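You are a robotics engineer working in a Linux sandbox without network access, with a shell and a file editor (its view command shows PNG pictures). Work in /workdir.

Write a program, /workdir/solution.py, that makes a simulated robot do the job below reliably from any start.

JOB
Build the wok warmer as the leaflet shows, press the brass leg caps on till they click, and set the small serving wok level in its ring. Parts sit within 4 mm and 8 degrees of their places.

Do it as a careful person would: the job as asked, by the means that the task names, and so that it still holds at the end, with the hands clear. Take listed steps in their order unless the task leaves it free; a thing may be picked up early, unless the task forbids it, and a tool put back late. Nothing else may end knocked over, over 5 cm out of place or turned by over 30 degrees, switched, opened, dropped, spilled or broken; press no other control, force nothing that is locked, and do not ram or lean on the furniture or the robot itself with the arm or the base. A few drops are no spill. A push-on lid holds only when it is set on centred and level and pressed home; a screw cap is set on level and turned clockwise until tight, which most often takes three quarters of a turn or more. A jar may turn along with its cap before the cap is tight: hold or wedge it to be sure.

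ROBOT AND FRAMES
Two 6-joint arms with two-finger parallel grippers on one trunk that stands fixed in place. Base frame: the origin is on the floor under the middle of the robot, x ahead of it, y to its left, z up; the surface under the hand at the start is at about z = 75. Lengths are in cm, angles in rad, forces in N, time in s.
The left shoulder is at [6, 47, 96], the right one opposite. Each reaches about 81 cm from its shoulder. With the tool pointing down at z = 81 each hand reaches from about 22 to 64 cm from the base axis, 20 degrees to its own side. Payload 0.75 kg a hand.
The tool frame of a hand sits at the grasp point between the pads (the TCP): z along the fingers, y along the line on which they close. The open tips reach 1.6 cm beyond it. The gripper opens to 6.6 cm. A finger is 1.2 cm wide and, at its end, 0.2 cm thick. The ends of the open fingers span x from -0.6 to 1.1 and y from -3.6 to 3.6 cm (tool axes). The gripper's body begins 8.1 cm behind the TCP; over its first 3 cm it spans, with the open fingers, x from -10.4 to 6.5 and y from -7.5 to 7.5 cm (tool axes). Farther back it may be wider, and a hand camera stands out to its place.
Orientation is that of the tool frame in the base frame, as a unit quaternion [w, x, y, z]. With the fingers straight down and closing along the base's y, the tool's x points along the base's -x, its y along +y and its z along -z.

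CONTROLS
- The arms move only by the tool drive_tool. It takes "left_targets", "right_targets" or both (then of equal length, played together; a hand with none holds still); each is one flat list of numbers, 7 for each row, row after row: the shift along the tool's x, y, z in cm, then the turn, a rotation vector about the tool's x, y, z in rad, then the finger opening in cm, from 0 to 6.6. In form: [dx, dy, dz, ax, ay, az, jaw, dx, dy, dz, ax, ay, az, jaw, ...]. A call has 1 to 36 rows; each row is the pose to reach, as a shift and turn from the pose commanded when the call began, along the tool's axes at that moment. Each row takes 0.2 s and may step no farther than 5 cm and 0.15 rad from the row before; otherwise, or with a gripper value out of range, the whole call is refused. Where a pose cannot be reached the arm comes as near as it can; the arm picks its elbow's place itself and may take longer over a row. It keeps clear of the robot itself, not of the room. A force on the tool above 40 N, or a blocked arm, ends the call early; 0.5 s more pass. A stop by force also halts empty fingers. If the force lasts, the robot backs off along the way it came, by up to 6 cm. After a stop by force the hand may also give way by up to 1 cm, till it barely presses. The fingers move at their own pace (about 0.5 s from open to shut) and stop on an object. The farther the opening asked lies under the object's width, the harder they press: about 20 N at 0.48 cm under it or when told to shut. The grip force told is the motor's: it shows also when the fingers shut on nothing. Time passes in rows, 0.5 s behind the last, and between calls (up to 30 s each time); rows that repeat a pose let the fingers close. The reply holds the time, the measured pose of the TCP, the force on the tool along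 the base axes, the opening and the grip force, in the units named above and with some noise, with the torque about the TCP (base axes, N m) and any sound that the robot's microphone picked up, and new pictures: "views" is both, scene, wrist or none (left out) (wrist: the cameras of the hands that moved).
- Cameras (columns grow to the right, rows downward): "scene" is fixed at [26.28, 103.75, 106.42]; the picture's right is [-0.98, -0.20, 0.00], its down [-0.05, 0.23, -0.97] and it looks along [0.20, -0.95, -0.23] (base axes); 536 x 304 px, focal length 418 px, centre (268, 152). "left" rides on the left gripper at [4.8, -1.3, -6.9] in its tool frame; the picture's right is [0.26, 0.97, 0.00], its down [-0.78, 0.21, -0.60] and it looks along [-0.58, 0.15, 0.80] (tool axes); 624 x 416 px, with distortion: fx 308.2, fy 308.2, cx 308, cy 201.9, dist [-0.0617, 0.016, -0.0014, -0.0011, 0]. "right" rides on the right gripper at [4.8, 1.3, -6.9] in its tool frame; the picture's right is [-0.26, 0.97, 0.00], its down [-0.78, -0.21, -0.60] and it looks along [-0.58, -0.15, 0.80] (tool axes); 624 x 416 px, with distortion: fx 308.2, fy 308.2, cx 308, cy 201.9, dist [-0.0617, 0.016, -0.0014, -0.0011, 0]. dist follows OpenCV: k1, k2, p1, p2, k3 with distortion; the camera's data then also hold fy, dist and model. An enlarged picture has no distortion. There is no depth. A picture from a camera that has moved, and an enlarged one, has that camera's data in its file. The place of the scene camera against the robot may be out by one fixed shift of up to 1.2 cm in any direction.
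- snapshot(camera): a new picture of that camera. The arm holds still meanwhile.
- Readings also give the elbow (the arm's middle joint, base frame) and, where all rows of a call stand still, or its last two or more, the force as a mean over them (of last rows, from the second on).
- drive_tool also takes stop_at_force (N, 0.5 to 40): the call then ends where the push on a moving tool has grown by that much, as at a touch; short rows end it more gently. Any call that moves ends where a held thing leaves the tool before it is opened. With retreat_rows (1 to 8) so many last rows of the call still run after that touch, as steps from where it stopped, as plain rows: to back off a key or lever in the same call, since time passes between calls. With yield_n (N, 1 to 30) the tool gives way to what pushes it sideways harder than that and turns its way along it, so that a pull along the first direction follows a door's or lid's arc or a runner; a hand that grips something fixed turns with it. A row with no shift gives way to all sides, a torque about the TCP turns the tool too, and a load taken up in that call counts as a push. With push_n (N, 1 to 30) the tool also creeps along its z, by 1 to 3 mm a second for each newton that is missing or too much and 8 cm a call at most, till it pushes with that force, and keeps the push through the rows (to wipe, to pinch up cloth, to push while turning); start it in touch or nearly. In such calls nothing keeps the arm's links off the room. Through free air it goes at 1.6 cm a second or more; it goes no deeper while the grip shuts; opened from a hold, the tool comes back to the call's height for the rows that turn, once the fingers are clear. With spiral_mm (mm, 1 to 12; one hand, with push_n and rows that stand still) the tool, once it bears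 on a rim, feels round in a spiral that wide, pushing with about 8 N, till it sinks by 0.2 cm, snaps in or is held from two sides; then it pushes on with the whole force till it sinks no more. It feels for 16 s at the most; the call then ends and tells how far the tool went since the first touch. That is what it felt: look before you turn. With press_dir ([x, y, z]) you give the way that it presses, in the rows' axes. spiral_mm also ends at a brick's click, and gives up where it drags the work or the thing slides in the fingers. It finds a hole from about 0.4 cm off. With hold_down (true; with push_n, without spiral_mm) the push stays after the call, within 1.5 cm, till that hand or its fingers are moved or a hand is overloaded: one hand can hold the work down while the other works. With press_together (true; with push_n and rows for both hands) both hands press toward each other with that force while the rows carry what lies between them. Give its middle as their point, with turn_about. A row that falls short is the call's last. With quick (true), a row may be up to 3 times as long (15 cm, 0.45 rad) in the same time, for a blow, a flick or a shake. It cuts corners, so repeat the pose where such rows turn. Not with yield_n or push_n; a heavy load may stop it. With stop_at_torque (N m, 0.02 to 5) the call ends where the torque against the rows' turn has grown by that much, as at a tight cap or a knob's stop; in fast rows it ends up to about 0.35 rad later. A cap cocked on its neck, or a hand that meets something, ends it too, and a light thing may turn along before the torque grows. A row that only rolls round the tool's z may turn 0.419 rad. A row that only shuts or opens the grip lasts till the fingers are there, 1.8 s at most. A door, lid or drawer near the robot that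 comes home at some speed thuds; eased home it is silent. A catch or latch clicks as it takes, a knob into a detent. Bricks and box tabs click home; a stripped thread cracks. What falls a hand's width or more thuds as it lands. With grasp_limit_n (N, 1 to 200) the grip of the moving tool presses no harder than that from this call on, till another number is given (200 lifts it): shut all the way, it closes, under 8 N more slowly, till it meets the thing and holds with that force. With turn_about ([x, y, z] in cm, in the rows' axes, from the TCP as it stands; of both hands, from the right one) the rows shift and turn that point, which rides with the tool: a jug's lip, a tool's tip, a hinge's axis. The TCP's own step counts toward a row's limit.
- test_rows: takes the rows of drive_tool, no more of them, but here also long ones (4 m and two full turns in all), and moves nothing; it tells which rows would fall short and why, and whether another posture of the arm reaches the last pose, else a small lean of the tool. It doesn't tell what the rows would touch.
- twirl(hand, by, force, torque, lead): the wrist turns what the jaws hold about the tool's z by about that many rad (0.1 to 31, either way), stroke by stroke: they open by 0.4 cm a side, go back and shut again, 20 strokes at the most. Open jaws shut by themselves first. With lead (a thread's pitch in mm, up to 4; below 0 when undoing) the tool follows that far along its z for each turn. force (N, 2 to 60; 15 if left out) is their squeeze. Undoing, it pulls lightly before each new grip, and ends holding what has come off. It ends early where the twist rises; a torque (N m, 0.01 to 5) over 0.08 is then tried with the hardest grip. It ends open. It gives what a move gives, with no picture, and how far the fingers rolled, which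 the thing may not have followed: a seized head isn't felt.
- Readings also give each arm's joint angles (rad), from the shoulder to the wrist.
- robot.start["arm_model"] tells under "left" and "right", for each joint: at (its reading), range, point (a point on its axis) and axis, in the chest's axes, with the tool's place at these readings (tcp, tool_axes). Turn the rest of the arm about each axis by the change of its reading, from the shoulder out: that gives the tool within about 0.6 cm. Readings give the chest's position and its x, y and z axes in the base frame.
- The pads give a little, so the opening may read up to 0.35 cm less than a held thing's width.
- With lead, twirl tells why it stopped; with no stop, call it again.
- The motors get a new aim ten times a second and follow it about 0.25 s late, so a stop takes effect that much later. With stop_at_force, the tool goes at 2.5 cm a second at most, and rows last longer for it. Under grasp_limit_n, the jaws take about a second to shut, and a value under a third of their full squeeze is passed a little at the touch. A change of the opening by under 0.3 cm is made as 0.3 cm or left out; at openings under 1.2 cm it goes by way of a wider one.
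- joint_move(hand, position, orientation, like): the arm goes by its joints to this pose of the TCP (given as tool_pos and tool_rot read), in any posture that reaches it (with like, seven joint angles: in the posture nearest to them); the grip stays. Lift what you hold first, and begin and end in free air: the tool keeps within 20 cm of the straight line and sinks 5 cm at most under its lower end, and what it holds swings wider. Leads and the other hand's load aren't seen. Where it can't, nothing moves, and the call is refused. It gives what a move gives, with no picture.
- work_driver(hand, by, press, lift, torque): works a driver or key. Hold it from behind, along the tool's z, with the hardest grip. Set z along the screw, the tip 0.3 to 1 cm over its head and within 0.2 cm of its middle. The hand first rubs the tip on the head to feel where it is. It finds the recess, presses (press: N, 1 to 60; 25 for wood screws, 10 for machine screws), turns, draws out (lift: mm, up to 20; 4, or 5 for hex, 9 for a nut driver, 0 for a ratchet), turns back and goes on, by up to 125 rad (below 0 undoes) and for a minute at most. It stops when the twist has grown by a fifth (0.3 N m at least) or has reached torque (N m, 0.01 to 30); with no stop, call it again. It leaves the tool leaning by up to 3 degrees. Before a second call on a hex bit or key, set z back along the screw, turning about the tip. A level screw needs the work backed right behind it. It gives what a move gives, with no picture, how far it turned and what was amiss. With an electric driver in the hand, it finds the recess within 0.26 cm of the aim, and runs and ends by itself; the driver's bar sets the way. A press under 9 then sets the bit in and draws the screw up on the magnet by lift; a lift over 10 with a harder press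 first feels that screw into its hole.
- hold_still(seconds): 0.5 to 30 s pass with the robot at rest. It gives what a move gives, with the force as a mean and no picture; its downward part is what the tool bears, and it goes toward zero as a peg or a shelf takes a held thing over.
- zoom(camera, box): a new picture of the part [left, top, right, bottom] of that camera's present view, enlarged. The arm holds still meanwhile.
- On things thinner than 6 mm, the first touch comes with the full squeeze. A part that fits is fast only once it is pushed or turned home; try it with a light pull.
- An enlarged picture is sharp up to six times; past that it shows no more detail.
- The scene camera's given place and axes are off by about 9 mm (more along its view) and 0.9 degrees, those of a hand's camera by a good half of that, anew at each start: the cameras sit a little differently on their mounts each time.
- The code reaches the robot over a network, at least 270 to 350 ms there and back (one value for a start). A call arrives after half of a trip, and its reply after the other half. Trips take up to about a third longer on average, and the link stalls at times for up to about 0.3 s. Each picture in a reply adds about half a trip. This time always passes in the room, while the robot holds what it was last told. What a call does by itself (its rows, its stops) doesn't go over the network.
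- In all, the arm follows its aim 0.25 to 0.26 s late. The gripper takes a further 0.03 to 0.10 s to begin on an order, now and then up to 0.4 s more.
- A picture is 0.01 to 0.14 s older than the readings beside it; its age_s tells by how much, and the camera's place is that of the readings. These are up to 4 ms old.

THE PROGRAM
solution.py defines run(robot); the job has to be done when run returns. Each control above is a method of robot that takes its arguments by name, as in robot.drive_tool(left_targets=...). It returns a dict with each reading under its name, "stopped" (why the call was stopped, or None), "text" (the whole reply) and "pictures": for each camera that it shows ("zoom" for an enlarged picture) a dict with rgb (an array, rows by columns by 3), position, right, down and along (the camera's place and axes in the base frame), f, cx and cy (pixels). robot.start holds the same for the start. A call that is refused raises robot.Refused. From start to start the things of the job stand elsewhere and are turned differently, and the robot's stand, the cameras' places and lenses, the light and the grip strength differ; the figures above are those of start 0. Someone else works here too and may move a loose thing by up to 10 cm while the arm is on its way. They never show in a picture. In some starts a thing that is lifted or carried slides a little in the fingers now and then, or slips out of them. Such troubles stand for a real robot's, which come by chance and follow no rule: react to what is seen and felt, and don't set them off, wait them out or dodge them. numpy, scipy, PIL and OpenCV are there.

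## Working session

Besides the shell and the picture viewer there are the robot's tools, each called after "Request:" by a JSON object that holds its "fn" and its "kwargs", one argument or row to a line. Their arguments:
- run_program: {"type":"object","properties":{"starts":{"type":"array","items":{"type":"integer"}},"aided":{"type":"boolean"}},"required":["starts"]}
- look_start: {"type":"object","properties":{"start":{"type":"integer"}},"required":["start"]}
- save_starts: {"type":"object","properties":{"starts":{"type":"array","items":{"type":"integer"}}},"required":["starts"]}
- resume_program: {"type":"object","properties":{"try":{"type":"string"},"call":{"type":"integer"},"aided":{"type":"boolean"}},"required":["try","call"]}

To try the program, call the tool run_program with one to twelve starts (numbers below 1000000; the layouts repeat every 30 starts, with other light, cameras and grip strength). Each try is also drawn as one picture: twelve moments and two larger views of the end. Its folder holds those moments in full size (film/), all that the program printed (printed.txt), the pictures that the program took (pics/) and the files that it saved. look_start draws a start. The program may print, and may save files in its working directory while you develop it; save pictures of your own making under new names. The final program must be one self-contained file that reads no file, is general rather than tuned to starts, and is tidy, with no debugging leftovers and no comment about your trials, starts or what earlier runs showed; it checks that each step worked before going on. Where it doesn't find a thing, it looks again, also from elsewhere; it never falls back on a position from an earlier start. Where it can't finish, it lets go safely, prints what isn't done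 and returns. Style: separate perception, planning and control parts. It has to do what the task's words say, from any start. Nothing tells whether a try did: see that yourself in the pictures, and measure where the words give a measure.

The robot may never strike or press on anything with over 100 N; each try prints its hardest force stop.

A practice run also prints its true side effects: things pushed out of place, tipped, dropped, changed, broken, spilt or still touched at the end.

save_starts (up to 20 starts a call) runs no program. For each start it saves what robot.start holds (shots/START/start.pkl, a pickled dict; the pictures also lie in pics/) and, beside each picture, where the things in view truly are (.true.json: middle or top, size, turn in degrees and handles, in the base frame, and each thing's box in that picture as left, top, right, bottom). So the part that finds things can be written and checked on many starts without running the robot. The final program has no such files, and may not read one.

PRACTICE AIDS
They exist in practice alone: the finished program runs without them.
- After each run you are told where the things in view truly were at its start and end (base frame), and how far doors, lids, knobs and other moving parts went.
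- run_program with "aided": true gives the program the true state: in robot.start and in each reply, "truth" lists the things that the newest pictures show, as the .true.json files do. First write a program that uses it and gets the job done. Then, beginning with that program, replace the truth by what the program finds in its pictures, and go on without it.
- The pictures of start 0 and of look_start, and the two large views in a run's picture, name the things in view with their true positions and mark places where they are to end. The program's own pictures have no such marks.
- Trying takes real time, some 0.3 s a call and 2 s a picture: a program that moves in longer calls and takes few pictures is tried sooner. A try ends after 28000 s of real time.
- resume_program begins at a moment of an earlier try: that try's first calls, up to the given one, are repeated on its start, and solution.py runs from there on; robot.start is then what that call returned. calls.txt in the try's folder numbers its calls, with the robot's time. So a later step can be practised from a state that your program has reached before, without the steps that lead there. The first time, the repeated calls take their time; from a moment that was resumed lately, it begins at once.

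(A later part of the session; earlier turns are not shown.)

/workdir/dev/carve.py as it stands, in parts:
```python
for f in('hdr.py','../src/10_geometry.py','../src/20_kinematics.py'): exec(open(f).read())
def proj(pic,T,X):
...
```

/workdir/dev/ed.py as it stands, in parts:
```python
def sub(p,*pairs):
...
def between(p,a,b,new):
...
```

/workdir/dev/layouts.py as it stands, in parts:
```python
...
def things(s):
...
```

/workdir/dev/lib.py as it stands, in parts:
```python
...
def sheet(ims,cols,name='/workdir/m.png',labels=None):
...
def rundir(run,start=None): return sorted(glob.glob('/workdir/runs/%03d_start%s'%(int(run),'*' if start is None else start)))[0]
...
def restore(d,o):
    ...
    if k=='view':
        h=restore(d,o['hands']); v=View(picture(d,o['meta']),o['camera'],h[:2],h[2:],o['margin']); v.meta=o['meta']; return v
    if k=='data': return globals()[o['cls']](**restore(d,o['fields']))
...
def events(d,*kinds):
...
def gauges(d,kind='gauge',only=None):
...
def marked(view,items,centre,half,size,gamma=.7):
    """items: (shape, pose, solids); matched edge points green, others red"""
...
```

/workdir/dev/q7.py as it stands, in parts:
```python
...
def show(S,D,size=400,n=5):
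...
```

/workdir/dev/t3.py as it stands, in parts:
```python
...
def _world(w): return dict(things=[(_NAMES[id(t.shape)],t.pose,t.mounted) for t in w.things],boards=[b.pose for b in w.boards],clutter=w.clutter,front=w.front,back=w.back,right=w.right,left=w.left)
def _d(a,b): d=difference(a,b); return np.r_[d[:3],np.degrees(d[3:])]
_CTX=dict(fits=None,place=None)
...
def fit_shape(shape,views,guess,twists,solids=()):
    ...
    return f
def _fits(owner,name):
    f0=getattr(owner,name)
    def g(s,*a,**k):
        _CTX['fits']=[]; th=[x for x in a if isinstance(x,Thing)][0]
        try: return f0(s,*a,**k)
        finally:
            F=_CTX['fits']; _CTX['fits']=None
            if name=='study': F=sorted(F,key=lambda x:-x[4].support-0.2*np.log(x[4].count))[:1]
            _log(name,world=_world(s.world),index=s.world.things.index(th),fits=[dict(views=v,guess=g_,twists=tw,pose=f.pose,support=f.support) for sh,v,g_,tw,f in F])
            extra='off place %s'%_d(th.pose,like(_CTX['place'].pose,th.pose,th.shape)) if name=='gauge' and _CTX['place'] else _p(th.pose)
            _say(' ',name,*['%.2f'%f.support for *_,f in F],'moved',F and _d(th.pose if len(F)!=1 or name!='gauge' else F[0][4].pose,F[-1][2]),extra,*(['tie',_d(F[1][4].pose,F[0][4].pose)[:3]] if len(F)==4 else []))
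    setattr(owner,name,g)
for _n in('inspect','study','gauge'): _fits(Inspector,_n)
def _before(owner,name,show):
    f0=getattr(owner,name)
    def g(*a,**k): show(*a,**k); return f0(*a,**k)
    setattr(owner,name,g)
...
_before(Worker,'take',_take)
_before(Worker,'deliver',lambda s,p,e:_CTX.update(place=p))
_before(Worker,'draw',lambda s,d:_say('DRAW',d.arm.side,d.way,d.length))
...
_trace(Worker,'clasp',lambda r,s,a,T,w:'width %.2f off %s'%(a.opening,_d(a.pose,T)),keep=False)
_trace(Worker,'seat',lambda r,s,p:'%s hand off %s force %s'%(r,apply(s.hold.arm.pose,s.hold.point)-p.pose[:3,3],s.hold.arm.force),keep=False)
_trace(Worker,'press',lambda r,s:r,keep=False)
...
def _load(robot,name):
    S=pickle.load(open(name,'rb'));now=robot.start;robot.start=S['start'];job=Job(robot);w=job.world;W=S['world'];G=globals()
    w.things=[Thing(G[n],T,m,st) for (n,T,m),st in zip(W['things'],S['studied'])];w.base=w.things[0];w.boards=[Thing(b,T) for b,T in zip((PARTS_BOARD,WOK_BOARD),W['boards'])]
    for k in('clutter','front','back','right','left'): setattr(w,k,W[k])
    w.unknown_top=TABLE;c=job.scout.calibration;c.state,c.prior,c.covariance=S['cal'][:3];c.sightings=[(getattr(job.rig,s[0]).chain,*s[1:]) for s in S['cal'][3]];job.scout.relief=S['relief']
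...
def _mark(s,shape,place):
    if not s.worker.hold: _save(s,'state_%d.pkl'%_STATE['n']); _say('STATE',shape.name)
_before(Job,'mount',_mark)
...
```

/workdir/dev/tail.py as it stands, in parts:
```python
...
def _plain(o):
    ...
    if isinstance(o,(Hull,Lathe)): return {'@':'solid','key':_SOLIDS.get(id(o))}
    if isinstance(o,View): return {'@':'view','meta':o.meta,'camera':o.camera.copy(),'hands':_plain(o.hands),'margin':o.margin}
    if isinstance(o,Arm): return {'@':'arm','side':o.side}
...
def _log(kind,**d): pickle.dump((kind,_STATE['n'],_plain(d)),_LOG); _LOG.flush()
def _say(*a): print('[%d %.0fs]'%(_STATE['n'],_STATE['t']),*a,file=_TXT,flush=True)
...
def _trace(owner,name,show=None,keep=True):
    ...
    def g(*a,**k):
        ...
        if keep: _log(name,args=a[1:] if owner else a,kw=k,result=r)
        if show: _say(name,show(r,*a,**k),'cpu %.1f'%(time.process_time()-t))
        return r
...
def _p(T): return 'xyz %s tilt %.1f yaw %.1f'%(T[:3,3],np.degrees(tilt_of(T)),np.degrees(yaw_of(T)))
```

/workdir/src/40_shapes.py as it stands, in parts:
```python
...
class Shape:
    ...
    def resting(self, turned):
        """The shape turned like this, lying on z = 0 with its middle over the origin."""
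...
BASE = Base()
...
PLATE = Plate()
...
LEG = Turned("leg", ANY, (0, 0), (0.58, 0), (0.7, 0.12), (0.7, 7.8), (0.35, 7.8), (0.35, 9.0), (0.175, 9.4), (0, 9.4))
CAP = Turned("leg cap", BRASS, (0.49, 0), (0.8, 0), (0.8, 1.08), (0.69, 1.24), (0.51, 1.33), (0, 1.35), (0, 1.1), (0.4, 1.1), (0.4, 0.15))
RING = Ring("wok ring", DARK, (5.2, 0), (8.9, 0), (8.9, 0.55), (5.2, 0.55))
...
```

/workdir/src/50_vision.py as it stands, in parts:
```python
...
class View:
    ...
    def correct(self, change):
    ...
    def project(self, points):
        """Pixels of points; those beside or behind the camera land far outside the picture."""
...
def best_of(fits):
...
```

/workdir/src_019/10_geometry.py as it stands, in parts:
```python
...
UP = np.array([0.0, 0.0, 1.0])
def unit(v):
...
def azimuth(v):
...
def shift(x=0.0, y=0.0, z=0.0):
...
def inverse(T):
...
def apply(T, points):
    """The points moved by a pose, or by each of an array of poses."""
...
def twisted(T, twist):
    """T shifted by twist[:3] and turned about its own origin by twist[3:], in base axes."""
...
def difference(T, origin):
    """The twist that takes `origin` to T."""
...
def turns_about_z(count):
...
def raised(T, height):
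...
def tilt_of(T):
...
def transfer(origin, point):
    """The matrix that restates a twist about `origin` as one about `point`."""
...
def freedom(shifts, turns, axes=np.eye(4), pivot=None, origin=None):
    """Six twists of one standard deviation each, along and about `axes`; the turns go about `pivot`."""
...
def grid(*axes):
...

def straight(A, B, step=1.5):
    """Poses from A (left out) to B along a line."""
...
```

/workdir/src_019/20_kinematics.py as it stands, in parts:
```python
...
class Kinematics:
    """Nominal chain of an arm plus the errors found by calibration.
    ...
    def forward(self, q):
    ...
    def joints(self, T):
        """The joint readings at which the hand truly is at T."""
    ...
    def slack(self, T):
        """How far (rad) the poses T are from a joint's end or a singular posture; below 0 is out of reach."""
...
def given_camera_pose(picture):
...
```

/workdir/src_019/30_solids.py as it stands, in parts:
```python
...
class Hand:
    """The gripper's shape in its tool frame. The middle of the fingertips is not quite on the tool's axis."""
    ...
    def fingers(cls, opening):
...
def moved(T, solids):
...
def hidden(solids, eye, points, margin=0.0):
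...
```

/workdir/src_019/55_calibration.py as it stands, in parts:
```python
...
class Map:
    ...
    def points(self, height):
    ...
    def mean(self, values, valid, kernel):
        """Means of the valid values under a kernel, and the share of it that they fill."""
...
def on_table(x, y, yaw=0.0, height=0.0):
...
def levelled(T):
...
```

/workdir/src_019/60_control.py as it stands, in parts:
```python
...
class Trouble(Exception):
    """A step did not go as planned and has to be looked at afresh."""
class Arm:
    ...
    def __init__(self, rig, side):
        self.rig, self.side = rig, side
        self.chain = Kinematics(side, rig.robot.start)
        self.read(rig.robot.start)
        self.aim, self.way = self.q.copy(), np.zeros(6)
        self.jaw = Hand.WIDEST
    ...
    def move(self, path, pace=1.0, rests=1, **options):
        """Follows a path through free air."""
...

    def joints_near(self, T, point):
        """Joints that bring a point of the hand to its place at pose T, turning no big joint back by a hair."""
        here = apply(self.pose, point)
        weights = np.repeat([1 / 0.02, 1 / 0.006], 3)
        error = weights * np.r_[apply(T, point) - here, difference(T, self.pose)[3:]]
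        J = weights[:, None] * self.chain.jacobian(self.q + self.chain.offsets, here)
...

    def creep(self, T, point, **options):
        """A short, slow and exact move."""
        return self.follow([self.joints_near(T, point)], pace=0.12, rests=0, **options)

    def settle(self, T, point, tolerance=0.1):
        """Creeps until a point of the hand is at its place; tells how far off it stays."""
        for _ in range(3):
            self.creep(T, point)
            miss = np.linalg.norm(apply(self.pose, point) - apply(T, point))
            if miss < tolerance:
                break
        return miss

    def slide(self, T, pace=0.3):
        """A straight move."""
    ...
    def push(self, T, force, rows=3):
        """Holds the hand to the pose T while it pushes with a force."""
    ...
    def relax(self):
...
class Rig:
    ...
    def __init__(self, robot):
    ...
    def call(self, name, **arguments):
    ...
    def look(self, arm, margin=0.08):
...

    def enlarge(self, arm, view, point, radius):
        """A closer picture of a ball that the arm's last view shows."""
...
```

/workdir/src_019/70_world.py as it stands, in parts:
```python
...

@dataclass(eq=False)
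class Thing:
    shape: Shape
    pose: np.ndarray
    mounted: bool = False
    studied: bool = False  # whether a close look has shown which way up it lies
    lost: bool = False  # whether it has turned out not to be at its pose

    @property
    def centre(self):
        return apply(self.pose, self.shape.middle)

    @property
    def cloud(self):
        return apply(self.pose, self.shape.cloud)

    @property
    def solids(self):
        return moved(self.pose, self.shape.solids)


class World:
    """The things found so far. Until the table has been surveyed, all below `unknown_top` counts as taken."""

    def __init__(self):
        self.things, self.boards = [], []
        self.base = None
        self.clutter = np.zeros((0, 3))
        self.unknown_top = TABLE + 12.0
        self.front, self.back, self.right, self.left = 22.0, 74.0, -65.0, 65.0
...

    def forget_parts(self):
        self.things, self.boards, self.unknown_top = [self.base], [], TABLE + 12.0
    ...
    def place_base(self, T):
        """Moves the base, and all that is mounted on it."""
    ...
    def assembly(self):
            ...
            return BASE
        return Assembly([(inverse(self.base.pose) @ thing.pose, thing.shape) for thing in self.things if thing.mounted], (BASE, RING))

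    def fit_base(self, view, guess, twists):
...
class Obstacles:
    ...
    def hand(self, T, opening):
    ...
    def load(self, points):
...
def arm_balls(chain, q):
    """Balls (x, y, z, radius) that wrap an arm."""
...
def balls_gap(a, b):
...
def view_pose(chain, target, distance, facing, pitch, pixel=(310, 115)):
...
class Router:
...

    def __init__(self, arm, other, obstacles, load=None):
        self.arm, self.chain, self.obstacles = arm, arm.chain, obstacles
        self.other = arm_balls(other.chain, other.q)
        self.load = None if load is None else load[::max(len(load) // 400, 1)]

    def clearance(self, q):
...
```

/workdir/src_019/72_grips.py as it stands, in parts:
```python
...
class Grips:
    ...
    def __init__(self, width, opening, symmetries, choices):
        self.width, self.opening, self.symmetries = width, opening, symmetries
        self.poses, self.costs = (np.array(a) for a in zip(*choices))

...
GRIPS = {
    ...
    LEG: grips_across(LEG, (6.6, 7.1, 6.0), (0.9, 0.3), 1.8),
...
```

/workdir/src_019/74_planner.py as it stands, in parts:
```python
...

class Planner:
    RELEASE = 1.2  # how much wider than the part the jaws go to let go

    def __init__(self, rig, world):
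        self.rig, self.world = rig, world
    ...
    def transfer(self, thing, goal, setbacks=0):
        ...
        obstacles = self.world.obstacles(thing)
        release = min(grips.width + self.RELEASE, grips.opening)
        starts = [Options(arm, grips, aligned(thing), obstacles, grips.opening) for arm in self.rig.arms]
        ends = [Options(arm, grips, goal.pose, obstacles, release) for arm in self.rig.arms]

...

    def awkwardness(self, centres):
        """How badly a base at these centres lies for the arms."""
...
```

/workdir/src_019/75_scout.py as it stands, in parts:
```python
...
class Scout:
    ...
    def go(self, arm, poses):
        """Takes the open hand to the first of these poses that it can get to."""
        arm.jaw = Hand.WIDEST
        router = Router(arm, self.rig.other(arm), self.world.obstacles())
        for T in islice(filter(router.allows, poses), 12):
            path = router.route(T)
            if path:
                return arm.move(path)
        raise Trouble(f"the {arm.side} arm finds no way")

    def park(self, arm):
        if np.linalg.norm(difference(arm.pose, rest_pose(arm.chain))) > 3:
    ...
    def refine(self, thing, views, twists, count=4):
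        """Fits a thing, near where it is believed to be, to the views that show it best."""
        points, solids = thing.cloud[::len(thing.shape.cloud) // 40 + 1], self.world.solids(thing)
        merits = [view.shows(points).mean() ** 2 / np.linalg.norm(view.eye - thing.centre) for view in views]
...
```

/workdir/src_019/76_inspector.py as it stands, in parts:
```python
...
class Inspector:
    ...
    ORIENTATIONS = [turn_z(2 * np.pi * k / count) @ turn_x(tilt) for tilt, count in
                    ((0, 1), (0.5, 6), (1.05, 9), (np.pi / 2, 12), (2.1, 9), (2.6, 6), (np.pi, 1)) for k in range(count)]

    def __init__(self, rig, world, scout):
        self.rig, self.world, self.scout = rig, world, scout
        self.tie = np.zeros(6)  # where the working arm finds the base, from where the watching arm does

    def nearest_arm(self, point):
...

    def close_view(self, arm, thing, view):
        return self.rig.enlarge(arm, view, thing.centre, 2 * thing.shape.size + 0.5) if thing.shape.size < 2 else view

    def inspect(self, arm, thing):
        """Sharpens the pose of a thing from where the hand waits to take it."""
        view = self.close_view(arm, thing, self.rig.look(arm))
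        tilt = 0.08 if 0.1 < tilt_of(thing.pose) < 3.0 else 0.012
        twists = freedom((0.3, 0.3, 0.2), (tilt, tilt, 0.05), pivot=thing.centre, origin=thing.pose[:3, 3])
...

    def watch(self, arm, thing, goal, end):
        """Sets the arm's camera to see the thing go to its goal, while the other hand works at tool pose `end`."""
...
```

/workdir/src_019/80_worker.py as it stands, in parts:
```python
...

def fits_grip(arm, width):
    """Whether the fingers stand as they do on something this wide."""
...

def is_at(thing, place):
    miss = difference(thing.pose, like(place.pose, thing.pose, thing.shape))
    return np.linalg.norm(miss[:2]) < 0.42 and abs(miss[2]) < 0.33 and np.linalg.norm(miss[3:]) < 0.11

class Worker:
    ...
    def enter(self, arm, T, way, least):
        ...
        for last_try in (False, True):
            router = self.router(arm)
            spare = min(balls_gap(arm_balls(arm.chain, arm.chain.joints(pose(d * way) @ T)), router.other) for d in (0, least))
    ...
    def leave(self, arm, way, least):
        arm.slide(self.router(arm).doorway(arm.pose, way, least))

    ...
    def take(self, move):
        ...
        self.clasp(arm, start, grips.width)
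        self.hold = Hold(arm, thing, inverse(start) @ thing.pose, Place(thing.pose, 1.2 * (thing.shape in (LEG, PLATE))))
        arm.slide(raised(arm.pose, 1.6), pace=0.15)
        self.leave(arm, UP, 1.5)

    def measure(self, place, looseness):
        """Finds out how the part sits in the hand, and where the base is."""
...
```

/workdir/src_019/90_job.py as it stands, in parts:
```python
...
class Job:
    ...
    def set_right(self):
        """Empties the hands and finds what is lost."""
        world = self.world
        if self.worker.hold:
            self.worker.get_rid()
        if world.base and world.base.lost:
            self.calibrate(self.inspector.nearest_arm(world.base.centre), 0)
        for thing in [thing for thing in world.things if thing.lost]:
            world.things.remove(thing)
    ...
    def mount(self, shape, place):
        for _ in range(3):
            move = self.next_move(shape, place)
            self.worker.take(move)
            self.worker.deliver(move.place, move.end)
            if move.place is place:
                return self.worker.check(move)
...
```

View /workdir/start0/pics/000_scene.png

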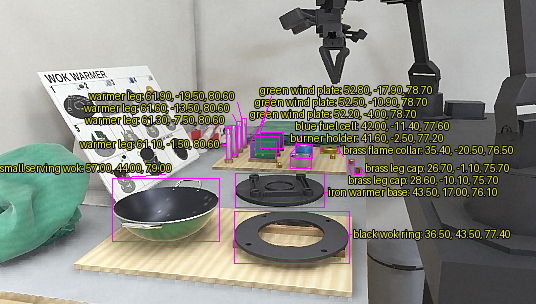

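View /workdir/m.png

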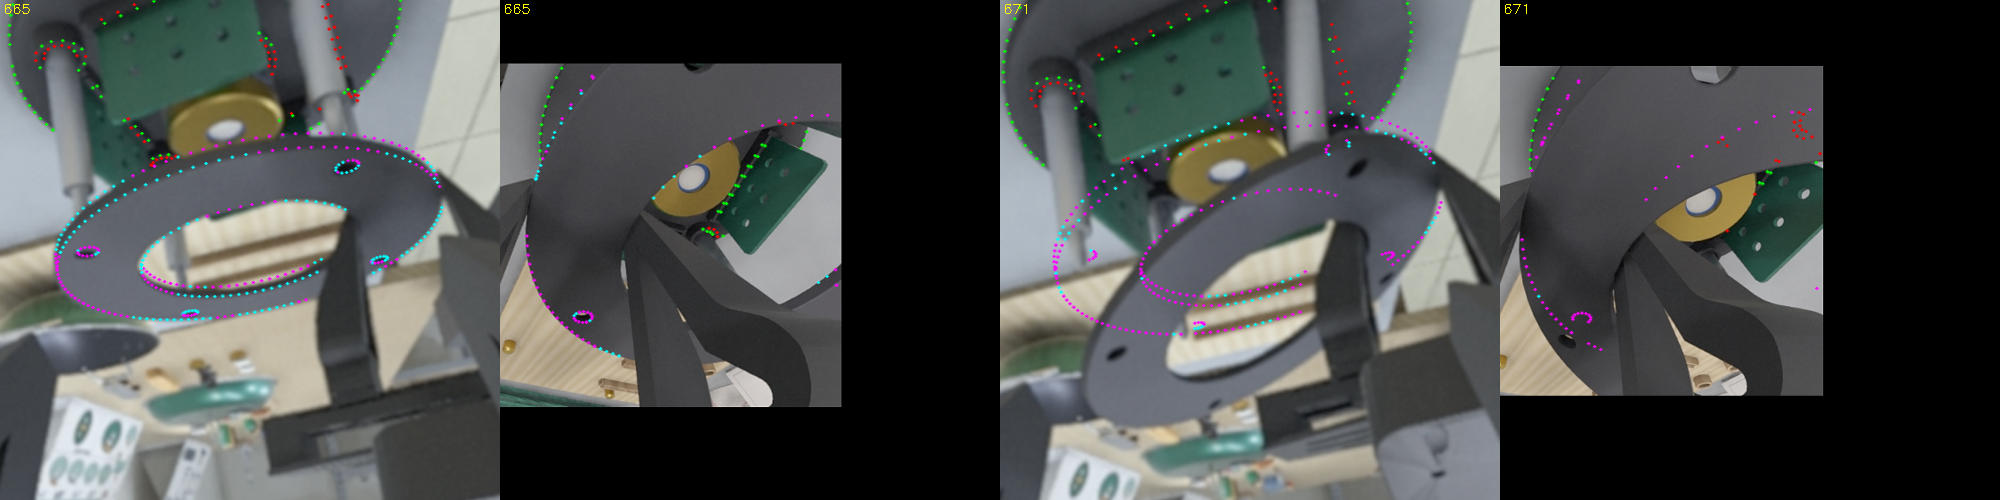

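```bash
cd /workdir/dev; cat > _e.py <<'EOF'
from ed import *
# ---- control
sub('src/60_control.py',
'''    def joints_near(self, T, point):
        """Joints that bring a point of the hand to its place at pose T, turning no big joint back by a hair."""
        here = apply(self.pose, point)
        weights = np.repeat([1 / 0.02, 1 / 0.006], 3)
''','''    def joints_near(self, T, point, lever):
        """Joints that bring a point of the hand to its place at pose T, turning no big joint back by a hair.

        A wrong turn of the hand counts as much as the shift that it makes at the end of `lever`.
        """
        here = apply(self.pose, point)
        weights = np.repeat([1, lever], 3) / 0.02
''',
'''    def creep(self, T, point, **options):
        """A short, slow and exact move."""
        return self.follow([self.joints_near(T, point)], pace=0.12, rests=0, **options)

    def settle(self, T, point, tolerance=0.1):
        """Creeps until a point of the hand is at its place; tells how far off it stays."""
        for _ in range(3):
            self.creep(T, point)
            miss = np.linalg.norm(apply(self.pose, point) - apply(T, point))
            if miss < tolerance:
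                break
        return miss
''','''    def creep(self, T, point, lever=3.3, free=True):
        """A short, slow and exact move."""
        self.follow([self.joints_near(T, point, lever)], pace=0.12, rests=0, free=free)

    def settle(self, T, point, lever=3.3):
        """Creeps until a point of the hand is at its place."""
        for _ in range(3):
            self.creep(T, point, lever)
            if np.linalg.norm(apply(self.pose, point) - apply(T, point)) < 0.09:
                break
''',
'''        self.chain = Kinematics(side, rig.robot.start)
''','''        self.chain = Kinematics(side, rig.robot.start)
        self.first_picture = rig.robot.start["pictures"][side]
''')
between('src/60_control.py','    def enlarge(',None,'''    def enlarge(self, arm, points, border):
        """A picture of just that part of the arm's view in which these points lie, with a border (cm) round them."""
        whole = self.view(arm, arm.first_picture, 0.0)
        pixels = np.clip(whole.project(points), 0, whole.size)
        half = np.ptp(pixels, axis=0) / 2 + whole.focal * border / np.linalg.norm(points.mean(0) - whole.eye)
        half = np.clip((half / whole.size).max(), 1 / 12, 1 / 2) * whole.size
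        centre = np.clip((pixels.min(0) + pixels.max(0)) / 2, half, whole.size - half)
        picture = self.call("zoom", camera=arm.side, box=np.r_[centre - half, centre + half].astype(int).tolist())["pictures"]["zoom"]
        view = self.view(arm, picture, 0.08)
        swing = inverse(arm.chain.forward(arm.q) @ arm.chain.given_mount) @ given_camera_pose(picture)
        view.camera = view.camera @ pose(rotation=swing[:3, :3])
        return view
''')
# ---- world
sub('src/70_world.py',
'''class World:
''','''@dataclass
class Place:
    """Where a part may be set down, in the frame of the base if that is given. It first meets its counterpart `mouth` above that."""

    local: np.ndarray
    mouth: float = 0.0
    base: Thing = None

    @property
    def pose(self):
        return self.base.pose @ self.local if self.base else self.local


@dataclass
class Hold:
    """A thing in a hand."""

    arm: Arm
    thing: Thing
    in_hand: np.ndarray  # the thing's pose in the tool's frame
    origin: Place
    deliveries: int = 0  # how often the hand has set out with it

    def follow(self):
        self.thing.pose = self.arm.pose @ self.in_hand


class World:
''',
'''        self.base = None
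''','''        self.base = self.hold = None
''',
'''thing.mounted], (BASE, RING))''','''thing.mounted], (BASE, LEG, RING))''',
'''    def __init__(self, arm, other, obstacles, load=None):
        self.arm, self.chain, self.obstacles = arm, arm.chain, obstacles
        self.other = arm_balls(other.chain, other.q)
        self.load = None if load is None else load[::max(len(load) // 400, 1)]
''','''    def __init__(self, world, arm):
        other, hold = arm.rig.other(arm), world.hold
        self.arm, self.chain, self.other, self.load = arm, arm.chain, arm_balls(other.chain, other.q), None
        if hold:
            hold.follow()
        if hold and hold.arm is arm:
            self.obstacles, self.load = world.obstacles(hold.thing), apply(hold.in_hand, thinned(hold.thing.shape.cloud, 400))
        else:
            self.obstacles = world.obstacles()
''')
sub('src/10_geometry.py','''def straight(A''','''def thinned(points, count):
    return points[::len(points) // count + 1]


def straight(A''')
between('src/74_planner.py','@dataclass\nclass Place','@dataclass\nclass Transfer','')
sub('src/74_planner.py',
'''class Planner:
    RELEASE = 1.2  # how much wider than the part the jaws go to let go

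''','''class Planner:
''',
'''        release = min(grips.width + self.RELEASE, grips.opening)
''','',
'''goal.pose, obstacles, release) for''','''goal.pose, obstacles, grips.release) for''',
'''    def awkwardness(''','''    def outlet(self, hold, goals):
        """A move of the held part, just as it sits in the hand: to one of the goals, else back, else to any free spot."""
        thing, grips = hold.thing, GRIPS[hold.thing.shape]
        held = Grips(grips.width, grips.opening, grips.symmetries, [(inverse(hold.in_hand), 0.0)])
        as_it_is = [Place(pose(spot + height * UP) @ thing.shape.resting(turned @ thing.pose)) for height in (0, 0.7, 1.5, 3)
                    for spot in self.free_spots(thing) for turned in turns_about_z(8)]
        obstacles = self.world.obstacles(thing)
        for place in goals + ([hold.origin] + self.stopovers(thing)) * (hold.deliveries < 4) + as_it_is:
            ends = Options(hold.arm, held, place.pose, obstacles, grips.release)
            if best_grip(held.costs, ends)[0] is not None:
                return Transfer(hold.arm, thing, hold.arm.pose, ends.best_tool(0), place, 0.0)
        raise Trouble(f"there is no place to put the {thing.shape.name} down")

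    def awkwardness(''')
sub('src/72_grips.py','''        self.poses, self.costs =''','''        self.release = min(width + 1.2, opening)
        self.poses, self.costs =''')
sub('src/75_scout.py',
'''        """Takes the open hand to the first of these poses that it can get to."""
        arm.jaw = Hand.WIDEST
        router = Router(arm, self.rig.other(arm), self.world.obstacles())
''','''        """Takes the hand to the first of these poses that it can get to."""
        router = Router(self.world, arm)
''',
'''            if path:
                return arm.move(path)
''','''            if path:
                if router.load is None:
                    arm.jaw = Hand.WIDEST
                return arm.move(path)
''',
'''thing.cloud[::len(thing.shape.cloud) // 40 + 1]''','''thinned(thing.cloud, 40)''')
EOF
python _e.py; grep -n "def clearance" -A5 ../src/70_world.py; cd /workdir/dev; python - <<'EOF'
from lib import *
d=rundir(19,3)
last=None
for kind,n,e in events(d,'call'):
    r=e['reply']
    if r.get('pictures') and 'truth' in r and 640<n<666:
        T={}
        for t in r['truth']: T.setdefault(t['name'],[]).append(t)
        if 'iron warmer base' in T:
            b=T['iron warmer base'][0];B=on_table(*b['centre'][:2],np.radians(b['yaw']))
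            print(n,b['centre'],b['yaw'],[(apply(inverse(B),np.array(t['centre'])).round(2).tolist(),t['tilt']) for t in T.get('warmer leg',[])])
EOF
```

```text
187:    def clearance(self, q):
188-        T = self.chain.tool(q)
189-        gap = min(self.obstacles.hand(T, max(self.arm.opening, self.arm.jaw)), balls_gap(arm_balls(self.chain, q), self.other) - 1.5)
190-        return gap if self.load is None else min(gap, self.obstacles.load(apply(T, self.load)))
191-
192-    def allows(self, T):
644 [37.7, 6.0, 76.1] -79.0 [([-5.44, 5.54, 5.7], 0), ([5.44, -5.54, 5.7], 0), ([5.54, 5.44, 5.7], 0), ([-5.56, -5.54, 5.7], 0)]
645 [37.7, 6.0, 76.1] -79.0 [([-5.44, 5.54, 5.7], 0), ([5.44, -5.54, 5.7], 0), ([5.54, 5.44, 5.7], 0), ([-5.56, -5.54, 5.7], 0)]
649 [37.7, 6.0, 76.1] -79.0 [([-5.44, 5.54, 5.7], 0), ([5.44, -5.54, 5.7], 0), ([5.54, 5.44, 5.7], 0), ([-5.56, -5.54, 5.7], 0)]
660 [37.7, 6.0, 76.1] -79.0 [([-5.44, 5.54, 5.7], 0), ([5.44, -5.54, 5.7], 0), ([5.54, 5.44, 5.7], 0), ([-5.56, -5.54, 5.7], 0)]
661 [37.7, 6.0, 76.1] -79.0 [([-5.44, 5.54, 5.7], 0), ([5.44, -5.54, 5.7], 0), ([5.54, 5.44, 5.7], 0), ([-5.56, -5.54, 5.7], 0)]
664 [37.7, 6.0, 76.1] -79.0 [([-5.44, 5.54, 5.7], 0), ([5.44, -5.54, 5.7], 0), ([5.54, 5.44, 5.7], 0), ([-5.56, -5.54, 5.7], 0)]
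665 [37.7, 6.0, 76.1] -79.0 [([-5.44, 5.54, 5.7], 0), ([5.44, -5.54, 5.7], 0), ([5.54, 5.44, 5.7], 0), ([-5.56, -5.54, 5.7], 0)]
```

```bash
cd /workdir/dev; cat > _e.py <<'EOF'
from ed import *
sub('src/75_scout.py',
'''        router = Router(self.world, arm)
''','''        if not self.world.is_loaded(arm):
            arm.jaw = Hand.WIDEST
        router = Router(self.world, arm)
''','''                if router.load is None:
                    arm.jaw = Hand.WIDEST
''','')
sub('src/70_world.py','''    def forget_parts(''','''    def is_loaded(self, arm):
        return self.hold is not None and self.hold.arm is arm

    def forget_parts(''','''        if hold and hold.arm is arm:
''','''        if world.is_loaded(arm):
''')
sub('src/76_inspector.py',
'''        self.tie = np.zeros(6)  # where the working arm finds the base, from where the watching arm does
''','',
'''    def close_view(self, arm, thing, view):
        return self.rig.enlarge(arm, view, thing.centre, 2 * thing.shape.size + 0.5) if thing.shape.size < 2 else view
''','''    def close_view(self, arm, thing):
        return self.rig.enlarge(arm, thing.cloud, 1.2) if thing.shape.size < 2 else self.rig.look(arm)
''',
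'''        view = self.close_view(arm, thing, self.rig.look(arm))
        tilt = 0.08''','''        view = self.close_view(arm, thing)
        tilt = 0.08''',
'''        view = self.close_view(arm, thing, self.rig.look(arm))
        guesses''','''        view = self.close_view(arm, thing)
        guesses''',
'''    def __init__(self, rig, world, scout):''','''    ASTRAY = freedom(0.3, (0.008, 0.008, 0.015))  # how far the base may seem off in a calibrated view
    UNMODELLED = freedom(0.02, 0.002)

    def __init__(self, rig, world, scout):''',
'''for k in range(count)]

    ASTRAY''','''for k in range(count)]
    ASTRAY''')
between('src/76_inspector.py','    def watch(',None,'''    def watch(self, arm, thing, goal, end, anew):
        """Sets the arm's camera to see the thing go to its goal, while the other hand works at tool pose `end`.

        With `anew` it looks from another side than it does now.
        """
        worker, shape = self.rig.other(arm), thing.shape
        points = apply(raised(goal, 1.0), thinned(shape.cloud, 30))
        target = 0.6 * points.mean(0) + 0.4 * self.world.base.centre
        radial = azimuth(target - arm.chain.shoulder)
        poses = np.array([view_pose(arm.chain, target, distance + shape.size / 2, radial + facing, pitch) for distance, facing, pitch
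                          in grid((23, 28, 34), np.linspace(-1.5, 1.5, 13), (0, 0.3, 0.55, 0.8))])
        busy = np.vstack([arm_balls(worker.chain, q) for q in worker.chain.joints(np.array(
            [worker.pose, end, raised(end, 3), end @ shift(z=-Options.BACK)]))])
        solids = moved(raised(end, 1.0), Hand.solids(worker.opening)) + self.world.solids(thing)
        own_ray, last_ray = (unit((T @ chain.mount)[:3, 3] - target) for T, chain in ((end, worker.chain), (arm.pose, arm.chain)))
        choices = []
        for T in poses[arm.chain.slack(poses) > 0.1]:
            q, eye = arm.chain.joints(T), (T @ arm.chain.mount)[:3, 3]
            if balls_gap(arm_balls(arm.chain, q), busy) > 3.0:
                ray = unit(eye - target)
                alike = 0.5 * (ray @ own_ray) ** 2 + 3 * anew * (ray @ last_ray) ** 2
                choices.append((3 * hidden(solids, eye, points).mean() + alike + ray[2] ** 2 + (abs(ray @ end[:3, 1]) - 0.6) ** 2
                                + np.linalg.norm(eye - target) / 25 + 0.1 * np.abs(q - arm.q).max(), T))
        self.scout.go(arm, [T for _, T in sorted(choices, key=lambda choice: choice[0])])

    def overview(self, arm, thing):
        """A picture that the base, all on it and the thing just fill."""
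        return self.rig.enlarge(arm, np.vstack([other.cloud for other in self.world.things if other.mounted or other is thing]), 0.8)

    def anchor(self, views):
        """Sets the cameras of these views right by the base in them."""
        world = self.world
        fits = [world.fit_base(view, world.base.pose, self.ASTRAY) for view in views]
        best = best_of(fits)
        if best.support < 0.4 or best.count < 60:
            raise Lost(world.base)
        slip = difference(best.pose, world.base.pose)
        if np.linalg.norm(slip[:2]) > 0.5 or abs(slip[5]) > 0.025:
            world.place_base(levelled(best.pose))
        for view, fit in zip(views, fits):
            information = np.linalg.inv(self.ASTRAY @ self.ASTRAY.T)
            if fit.support > 0.4:
                view.correct(world.base.pose @ inverse(fit.pose))
                information += fit.information
            spread = np.linalg.inv(information) + self.UNMODELLED ** 2
            view.play = transfer(world.base.pose[:3, 3], view.eye) @ np.linalg.cholesky(spread)

    def gauge(self, thing, views, twists):
        """Measures a thing near its believed pose, and farther afield only if it doesn't show well there."""
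        best = None
        for scale in (1, 3, 8):
            fit = fit_shape(thing.shape, views, thing.pose, scale * twists, self.world.solids(thing))
            if best is None or fit.support > best.support + 0.04:
                best = fit
            if best.support > 0.66:
                break
        thing.pose = best.pose
        return best
''')
between('src/80_worker.py','@dataclass\nclass Hold','def fits_grip','')
sub('src/80_worker.py',
'''        self.hold = None

    def router(self, arm):
        if self.hold and self.hold.arm is arm:
            return Router(arm, self.rig.other(arm), self.world.obstacles(self.hold.thing), self.hold.cloud)
        return Router(arm, self.rig.other(arm), self.world.obstacles())
''','',
'router = self.router(arm)','router = Router(self.world, arm)',
'arm.slide(self.router(arm).doorway','arm.slide(Router(self.world, arm).doorway',
'''        self.hold = None
        self.leave''','''        self.world.hold = None
        self.leave''',
'''        self.hold = Hold(arm, thing, inverse(start) @ thing.pose, Place(thing.pose, 1.2 * (thing.shape in (LEG, PLATE))))
''','''        racked = thing.shape in (LEG, PLATE) and tilt_of(thing.pose) < 0.5
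        self.world.hold = Hold(arm, thing, inverse(start) @ thing.pose, Place(thing.pose, 1.2 * racked))
''')
between('src/80_worker.py','    def measure(',None,'''    def feel(self):
        """Makes sure that the held part is still between the fingers."""
        hold = self.world.hold
        hold.follow()
        if not fits_grip(hold.arm, GRIPS[hold.thing.shape].width):
            raise Trouble(f"the {hold.thing.shape.name} has slipped")

    def watch(self, place, anew):
        hold, end = self.world.hold, self.tool_at(place)
        self.inspector.watch(self.rig.other(hold.arm), hold.thing, end @ hold.in_hand, end, anew)

    def measure(self, place, looseness, thorough=False):
        """Finds out how the part sits in the hand. Over the base the other hand looks too; from two sides if `thorough`."""
        self.feel()
        hold = self.world.hold
        arm, thing, watcher = hold.arm, hold.thing, self.rig.other(hold.arm)
        views = [self.rig.look(arm)]
        if place.base:
            views.append(self.inspector.overview(watcher, thing))
            if thorough:
                self.watch(place, anew=True)
                views.append(self.inspector.overview(watcher, thing))
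            self.inspector.anchor(views)
        twists = freedom((0.25, 0.2, 0.25), (0.03, 0.08, 0.03), arm.pose, pivot=apply(arm.pose, self.TIPS), origin=thing.pose[:3, 3])
        if self.inspector.gauge(thing, views, looseness * twists).support < 0.35:
            if place.base:
                raise Trouble(f"the {thing.shape.name} can't be made out in the hand")
            hold.follow()
        hold.in_hand = inverse(arm.pose) @ thing.pose

    def tool_at(self, place):
        """The tool pose that has the held part at its place; where room is short, the part may stay a little aslant."""
        hold = self.world.hold
        arm, thing, obstacles = hold.arm, hold.thing, self.world.obstacles(hold.thing)
        goal = like(place.pose, thing.pose, thing.shape)
        slant = np.cross(goal[:3, 2], thing.pose[:3, 2])
        slant *= min(1, min(0.12, 0.3 / thing.shape.size) / (np.linalg.norm(slant) + 1e-9))
        for share in (0, 0.5, 1):
            T = twisted(goal, np.r_[0, 0, 0, share * slant]) @ inverse(hold.in_hand)
            if arm.chain.slack(T) > -0.03 and obstacles.hand(T, arm.opening) > -0.1:
                return T
        raise Trouble(f"the {thing.shape.name} sits badly in the hand")

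    def lower(self, place, hover, heights=()):
        """Brings the part exactly to `hover` over its place, then down by steps; tells how high the hand stays."""
        hold, end = self.world.hold, self.tool_at(place)
        arm, point, lever = hold.arm, hold.in_hand[:3, 3], max(3.3, hold.thing.shape.size)
        if hover:
            arm.settle(raised(end, hover), point, lever)
        for height in heights:
            arm.creep(raised(end, height), point, lever, free=height > place.mouth)
        return (apply(arm.pose, point) - apply(end, point))[2]

    def line_up(self, place):
        """Brings the part to just over its place."""
        arm, end = self.world.hold.arm, self.tool_at(place)
        arm.slide(raised(end, max(arm.pose[2, 3] - end[2, 3], place.mouth + 1.8)))
        arm.slide(raised(end, place.mouth + 1.3))
        self.lower(place, place.mouth + 0.75)

    def thread(self, place):
        """Lowers the part a little way into its counterpart; tells whether all of its underside has gone in."""
        self.measure(place, 0.5, thorough=True)
        self.lower(place, place.mouth + 0.4, place.mouth + np.array([0.12, -0.2, -0.55]))
        self.measure(place, 0.4)
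        thing = self.world.hold.thing
        underside = thing.cloud[thing.shape.cloud[:, 2] < 0.05]
        return apply(inverse(place.pose), underside)[:, 2].max() < place.mouth - 0.15 and is_at(thing, place, place.mouth)

    def seat(self, place):
        """Takes the part down the rest of the way; tells whether the hand got there."""
        arm, end = self.world.hold.arm, self.tool_at(place)
        height = self.lower(place, None, [-0.1])
        for force in (3, 7):
            if height > 0.12:
                arm.push(end, -force * UP)
                height = self.lower(place, None)
        return height < 0.3

    def press(self):
        """Presses the held cap down until it clicks; tells whether it did."""
        arm, clicks = self.world.hold.arm, self.rig.clicks
        T = arm.pose
        for force in range(10, 35, 4):
            if arm.push(T, -force * UP) or self.rig.clicks > clicks:
                break
        arm.relax()
        return self.rig.clicks > clicks

    def lift(self, height):
        arm = self.world.hold.arm
        arm.relax()
        arm.slide(raised(arm.pose, height), pace=0.15)

    def deliver(self, move):
        """Sets the held part down at the place of the move."""
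        hold, place = self.world.hold, move.place
        arm, thing = hold.arm, hold.thing
        hold.deliveries += 1
        self.feel()
        self.enter(arm, move.end, UP, place.mouth + 2.5)
        self.feel()
        if place.base:
            self.watch(place, anew=False)
        for _ in range(3):
            self.measure(place, 1.0)
            self.line_up(place)
            if place.mouth == 0 or self.thread(place):
                seated = self.seat(place)
                if thing.shape is CAP and place.base:
                    seated = self.press()
                if seated or place.mouth == 0:
                    hold.follow()
                    return self.let_go(arm, GRIPS[thing.shape].release)
            self.lift(place.mouth + 1.8 - self.lower(place, None))
        raise Trouble(f"the {thing.shape.name} does not go in")

    def check(self, move):
        """Makes sure that the part has stayed in its place without the hand."""
        thing = move.thing
        views = [self.rig.look(move.arm), self.inspector.overview(self.rig.other(move.arm), thing)]
        self.inspector.anchor(views)
        if self.inspector.gauge(thing, views, freedom(0.15, 0.03)).support < 0.4:
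            raise Lost(thing)
        if not is_at(thing, move.place):
            raise Trouble(f"the {thing.shape.name} has not stayed in its place")
        thing.pose, thing.mounted = like(move.place.pose, thing.pose, thing.shape), True

    def back_off(self):
        """Takes a hand that has run into trouble up into the clear, and notes if it has lost its part."""
        hold = self.world.hold
        hold.arm.relax()
        self.leave(hold.arm, UP, 1.5)
        if not fits_grip(hold.arm, GRIPS[hold.thing.shape].width):
            self.world.hold, hold.thing.lost = None, True
''')
sub('src/80_worker.py','''def is_at(thing, place):
    miss = difference(thing.pose, like(place.pose, thing.pose, thing.shape))
    return np.linalg.norm(miss[:2]) < 0.42 and abs(miss[2]) < 0.33 and''','''def is_at(thing, place, height=0.33):
    miss = difference(thing.pose, like(place.pose, thing.pose, thing.shape))
    return np.linalg.norm(miss[:2]) < 0.38 and -0.33 < miss[2] < height and''')
sub('src/90_job.py',
'''        """Empties the hands and finds what is lost."""
        world = self.world
        if self.worker.hold:
            self.worker.get_rid()
        if world.base and world.base.lost:
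            self.calibrate(self.inspector.nearest_arm(world.base.centre), 0)
''','''        """Takes a loaded hand into the clear and finds what is lost."""
        world = self.world
        if world.hold:
            self.worker.back_off()
        if world.base and world.base.lost:
            self.calibrate(self.rig.other(world.hold.arm) if world.hold else self.inspector.nearest_arm(world.base.centre), 0)
''',
'''            move = self.next_move(shape, place)
            self.worker.take(move)
            self.worker.deliver(move.place, move.end)
''','''            hold = self.world.hold
            if hold:
                move = self.planner.outlet(hold, [place] * (hold.deliveries < 2))
            else:
                move = self.next_move(shape, place)
                self.worker.take(move)
            self.worker.deliver(move)
''')
EOF
python _e.py; cd /workdir; cat > /tmp/e.py <<'EOF'
import sys; sys.path.insert(0,'/workdir/dev')
from ed import *
between('dev/t3.py','def _fits(owner','def _before','''def _fits(owner,name):
    f0=getattr(owner,name)
    def g(s,*a,**k):
        _CTX['fits']=[]; th=([x for x in a if isinstance(x,Thing)]+[s.world.base])[0]; was=th.pose
        try: return f0(s,*a,**k)
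        finally:
            F=_CTX['fits']; _CTX['fits']=None
            if name=='study': F=sorted(F,key=lambda x:-x[4].support-0.2*np.log(x[4].count))[:1]
            if name!='anchor': _log(name,world=_world(s.world),index=s.world.things.index(th),fits=[dict(views=v,guess=g_,twists=tw,pose=f.pose,support=f.support) for sh,v,g_,tw,f in F[:1]])
            if name=='anchor': _CTX['anchor']=' '.join('%.2f/%d%s'%(f.support,f.count,_d(f.pose,was)[[0,1,2,5]]) for *_,f in F)+(' BASE MOVED' if th.pose is not was else '')
            else:
                extra='off place %s'%_d(th.pose,like(_CTX['place'].pose,th.pose,th.shape)) if name=='gauge' and _CTX['place'] else _p(th.pose)
                _say(' ',name,*['%.2f'%f.support for *_,f in F],'moved',_d(th.pose,was),extra,'|',_CTX.pop('anchor',''))
    setattr(owner,name,g)
for _n in('inspect','study','gauge','anchor'): _fits(Inspector,_n)
''')
sub('dev/t3.py',"lambda s,p,e:_CTX.update(place=p))","lambda s,m:(_CTX.update(place=m.place),s.world.hold.deliveries and _say('AGAIN to',_p(m.place.pose))))",
"apply(s.hold.arm.pose,s.hold.point)-p.pose[:3,3],s.hold.arm.force),keep=False)","_off(s,p),s.world.hold.arm.force),keep=False)\n_trace(Worker,'thread',lambda r,s,p:r,keep=False)\n_trace(Worker,'lower',lambda r,s,p,h,hs=():'hand off %s'%_off(s,p) if len(hs)>1 else '-',keep=False)\ndef _off(s,p): h=s.world.hold; T=h.arm.pose@h.in_hand; return _d(T,like(p.pose,T,h.thing.shape))",
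"if not s.worker.hold:","if not s.world.hold:",
"now=robot.start;robot.start=S['start'];","now=robot.start;robot.start=S['start']\n    for p in robot.start['pictures'].values(): p['rgb']=np.zeros((416,624,3),np.uint8)\n    ")
sub('dev/tail.py',"if show: _say(name,show(r,*a,**k),'cpu %.1f'%(time.process_time()-t))","if show and (x:=str(show(r,*a,**k)))!='-': _say(name,x,'cpu %.1f'%(time.process_time()-t))",
"'margin':o.margin}","'margin':o.margin,'play':o.play}")
sub('dev/lib.py',"v.meta=o['meta']; return v","v.meta=o['meta']; v.play=o.get('play',v.play); return v")
open('/workdir/dev/gv.py','w').write('''from lib import *
run,s=sys.argv[1:3];only=list(map(int,sys.argv[3].split(',')));half=float(sys.argv[4]) if len(sys.argv)>4 else 9;size=int(sys.argv[5]) if len(sys.argv)>5 else 480
ims=[];L=[]
for kind in('gauge','inspect','study'):
  for n,w,th,F in gauges(rundir(run,s),kind,only=only):
    loose=[x for t in w.things if not t.mounted for x in t.solids]
    for v in F[0]['views']:
        ims.append(marked(v,[(w.assembly(),w.base.pose,loose),(th.shape,th.pose,w.solids(th))],th.centre,half,size));L.append(n)
sheet(ims,min(len(ims),2000//size),labels=L)
''')
EOF
python /tmp/e.py; grep -n "reach\b" runs/019_start3/calls.txt | head -3; sed -n 645,647p runs/019_start3/calls.txt | cut -c1-200; python dev/mk.py t3.py "Job.TRIES=3" "_RESUME='/workdir/runs/019_start3/state_645.pkl'" "Inspector.find=lambda *a:1/0"
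```

```text
645 1161.0 s drive_tool
646 1168.2 s drive_tool
647 1170.2 s drive_tool
2551 lines
```

Request:
{"fn": "resume_program", "kwargs": {
  "try": "019_start3",
  "call": 645,
  "aided": true
}}

```text
start 3: the program ran to its end; ended at 1507 s after 228 calls; force stops 3, the hardest at 44 N; side effects: none; picture: runs/020_start3/film.png
truly, at the start (base frame, cm): iron warmer base middle [47.1, 6.2, 76.1], turned -92.0 degrees; burner holder middle [38.1, -8.9, 77.2], turned -173.0 degrees; blue fuel cell middle [43.7, -20.9, 77.6], turned -89.0 degrees; brass flame collar middle [43.0, -31.3, 76.5], turned -31.0 degrees; green wind plate middle [54.1, -13.7, 78.7], turned 1.0 degrees; green wind plate middle [54.2, -20.7, 78.7], turned 1.0 degrees; green wind plate middle [54.4, -27.7, 78.7], turned 1.0 degrees; warmer leg middle [63.1, -17.5, 80.6], turned -89.0 degrees; warmer leg middle [63.3, -23.5, 80.6], turned -89.0 degrees; warmer leg middle [63.4, -29.5, 80.6], turned -89.0 degrees; black wok ring middle [36.8, 33.5, 77.4], turned -87.0 degrees; small serving wok middle [57.3, 34.4, 79.0], turned -87.0 degrees; brass leg cap middle [53.7, -30.5, 76.6], turned 4.0 degrees; warmer parts board middle [49.2, -20.8, 76.0], turned -89.0 degrees; folded work t-shirt middle [48.2, -52.9, 77.9], turned -89.0 degrees; folded work t-shirt middle [48.7, -52.3, 76.0], turned -91.0 degrees
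truly, at the end (base frame, cm): iron warmer base middle [37.7, 5.9, 76.1], turned -79.0 degrees; burner holder middle [37.7, 6.0, 77.3], turned 154.0 degrees; blue fuel cell middle [37.7, 6.0, 78.0], turned -62.0 degrees; brass flame collar middle [37.7, 6.1, 79.4], turned -21.0 degrees; green wind plate middle [36.6, 11.6, 78.8], turned 10.0 degrees; green wind plate middle [43.4, 7.1, 78.8], turned 101.0 degrees; green wind plate middle [38.7, 0.2, 78.8], turned 11.0 degrees; warmer leg middle [42.1, 12.4, 80.7], turned -51.0 degrees; warmer leg middle [33.3, -0.5, 80.7], turned -51.0 degrees; warmer leg middle [44.1, 1.6, 80.7], turned -49.0 degrees; warmer leg middle [31.3, 10.4, 80.7], turned -16.0 degrees; black wok ring middle [37.7, 5.9, 84.1], turned -170.0 degrees; small serving wok middle [57.3, 34.4, 79.0], turned -87.0 degrees; brass leg cap middle [28.6, -24.2, 75.7], turned 1.0 degrees; brass leg cap middle [34.4, -23.5, 76.6], turned 87.0 degrees; brass leg cap middle [29.3, -16.0, 75.7], turned -122.0 degrees
st(self.mount, shape, place)
    ~~~~~~~~~~~~^^^^^^^^^^^^^^^^^^^^^^^^^^
  File "solution.py", line 2334, in persist
    raise Unfinished(reason)
<run_path>.Unfinished: the leg cap is not where it was
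 12 cpu 28
```

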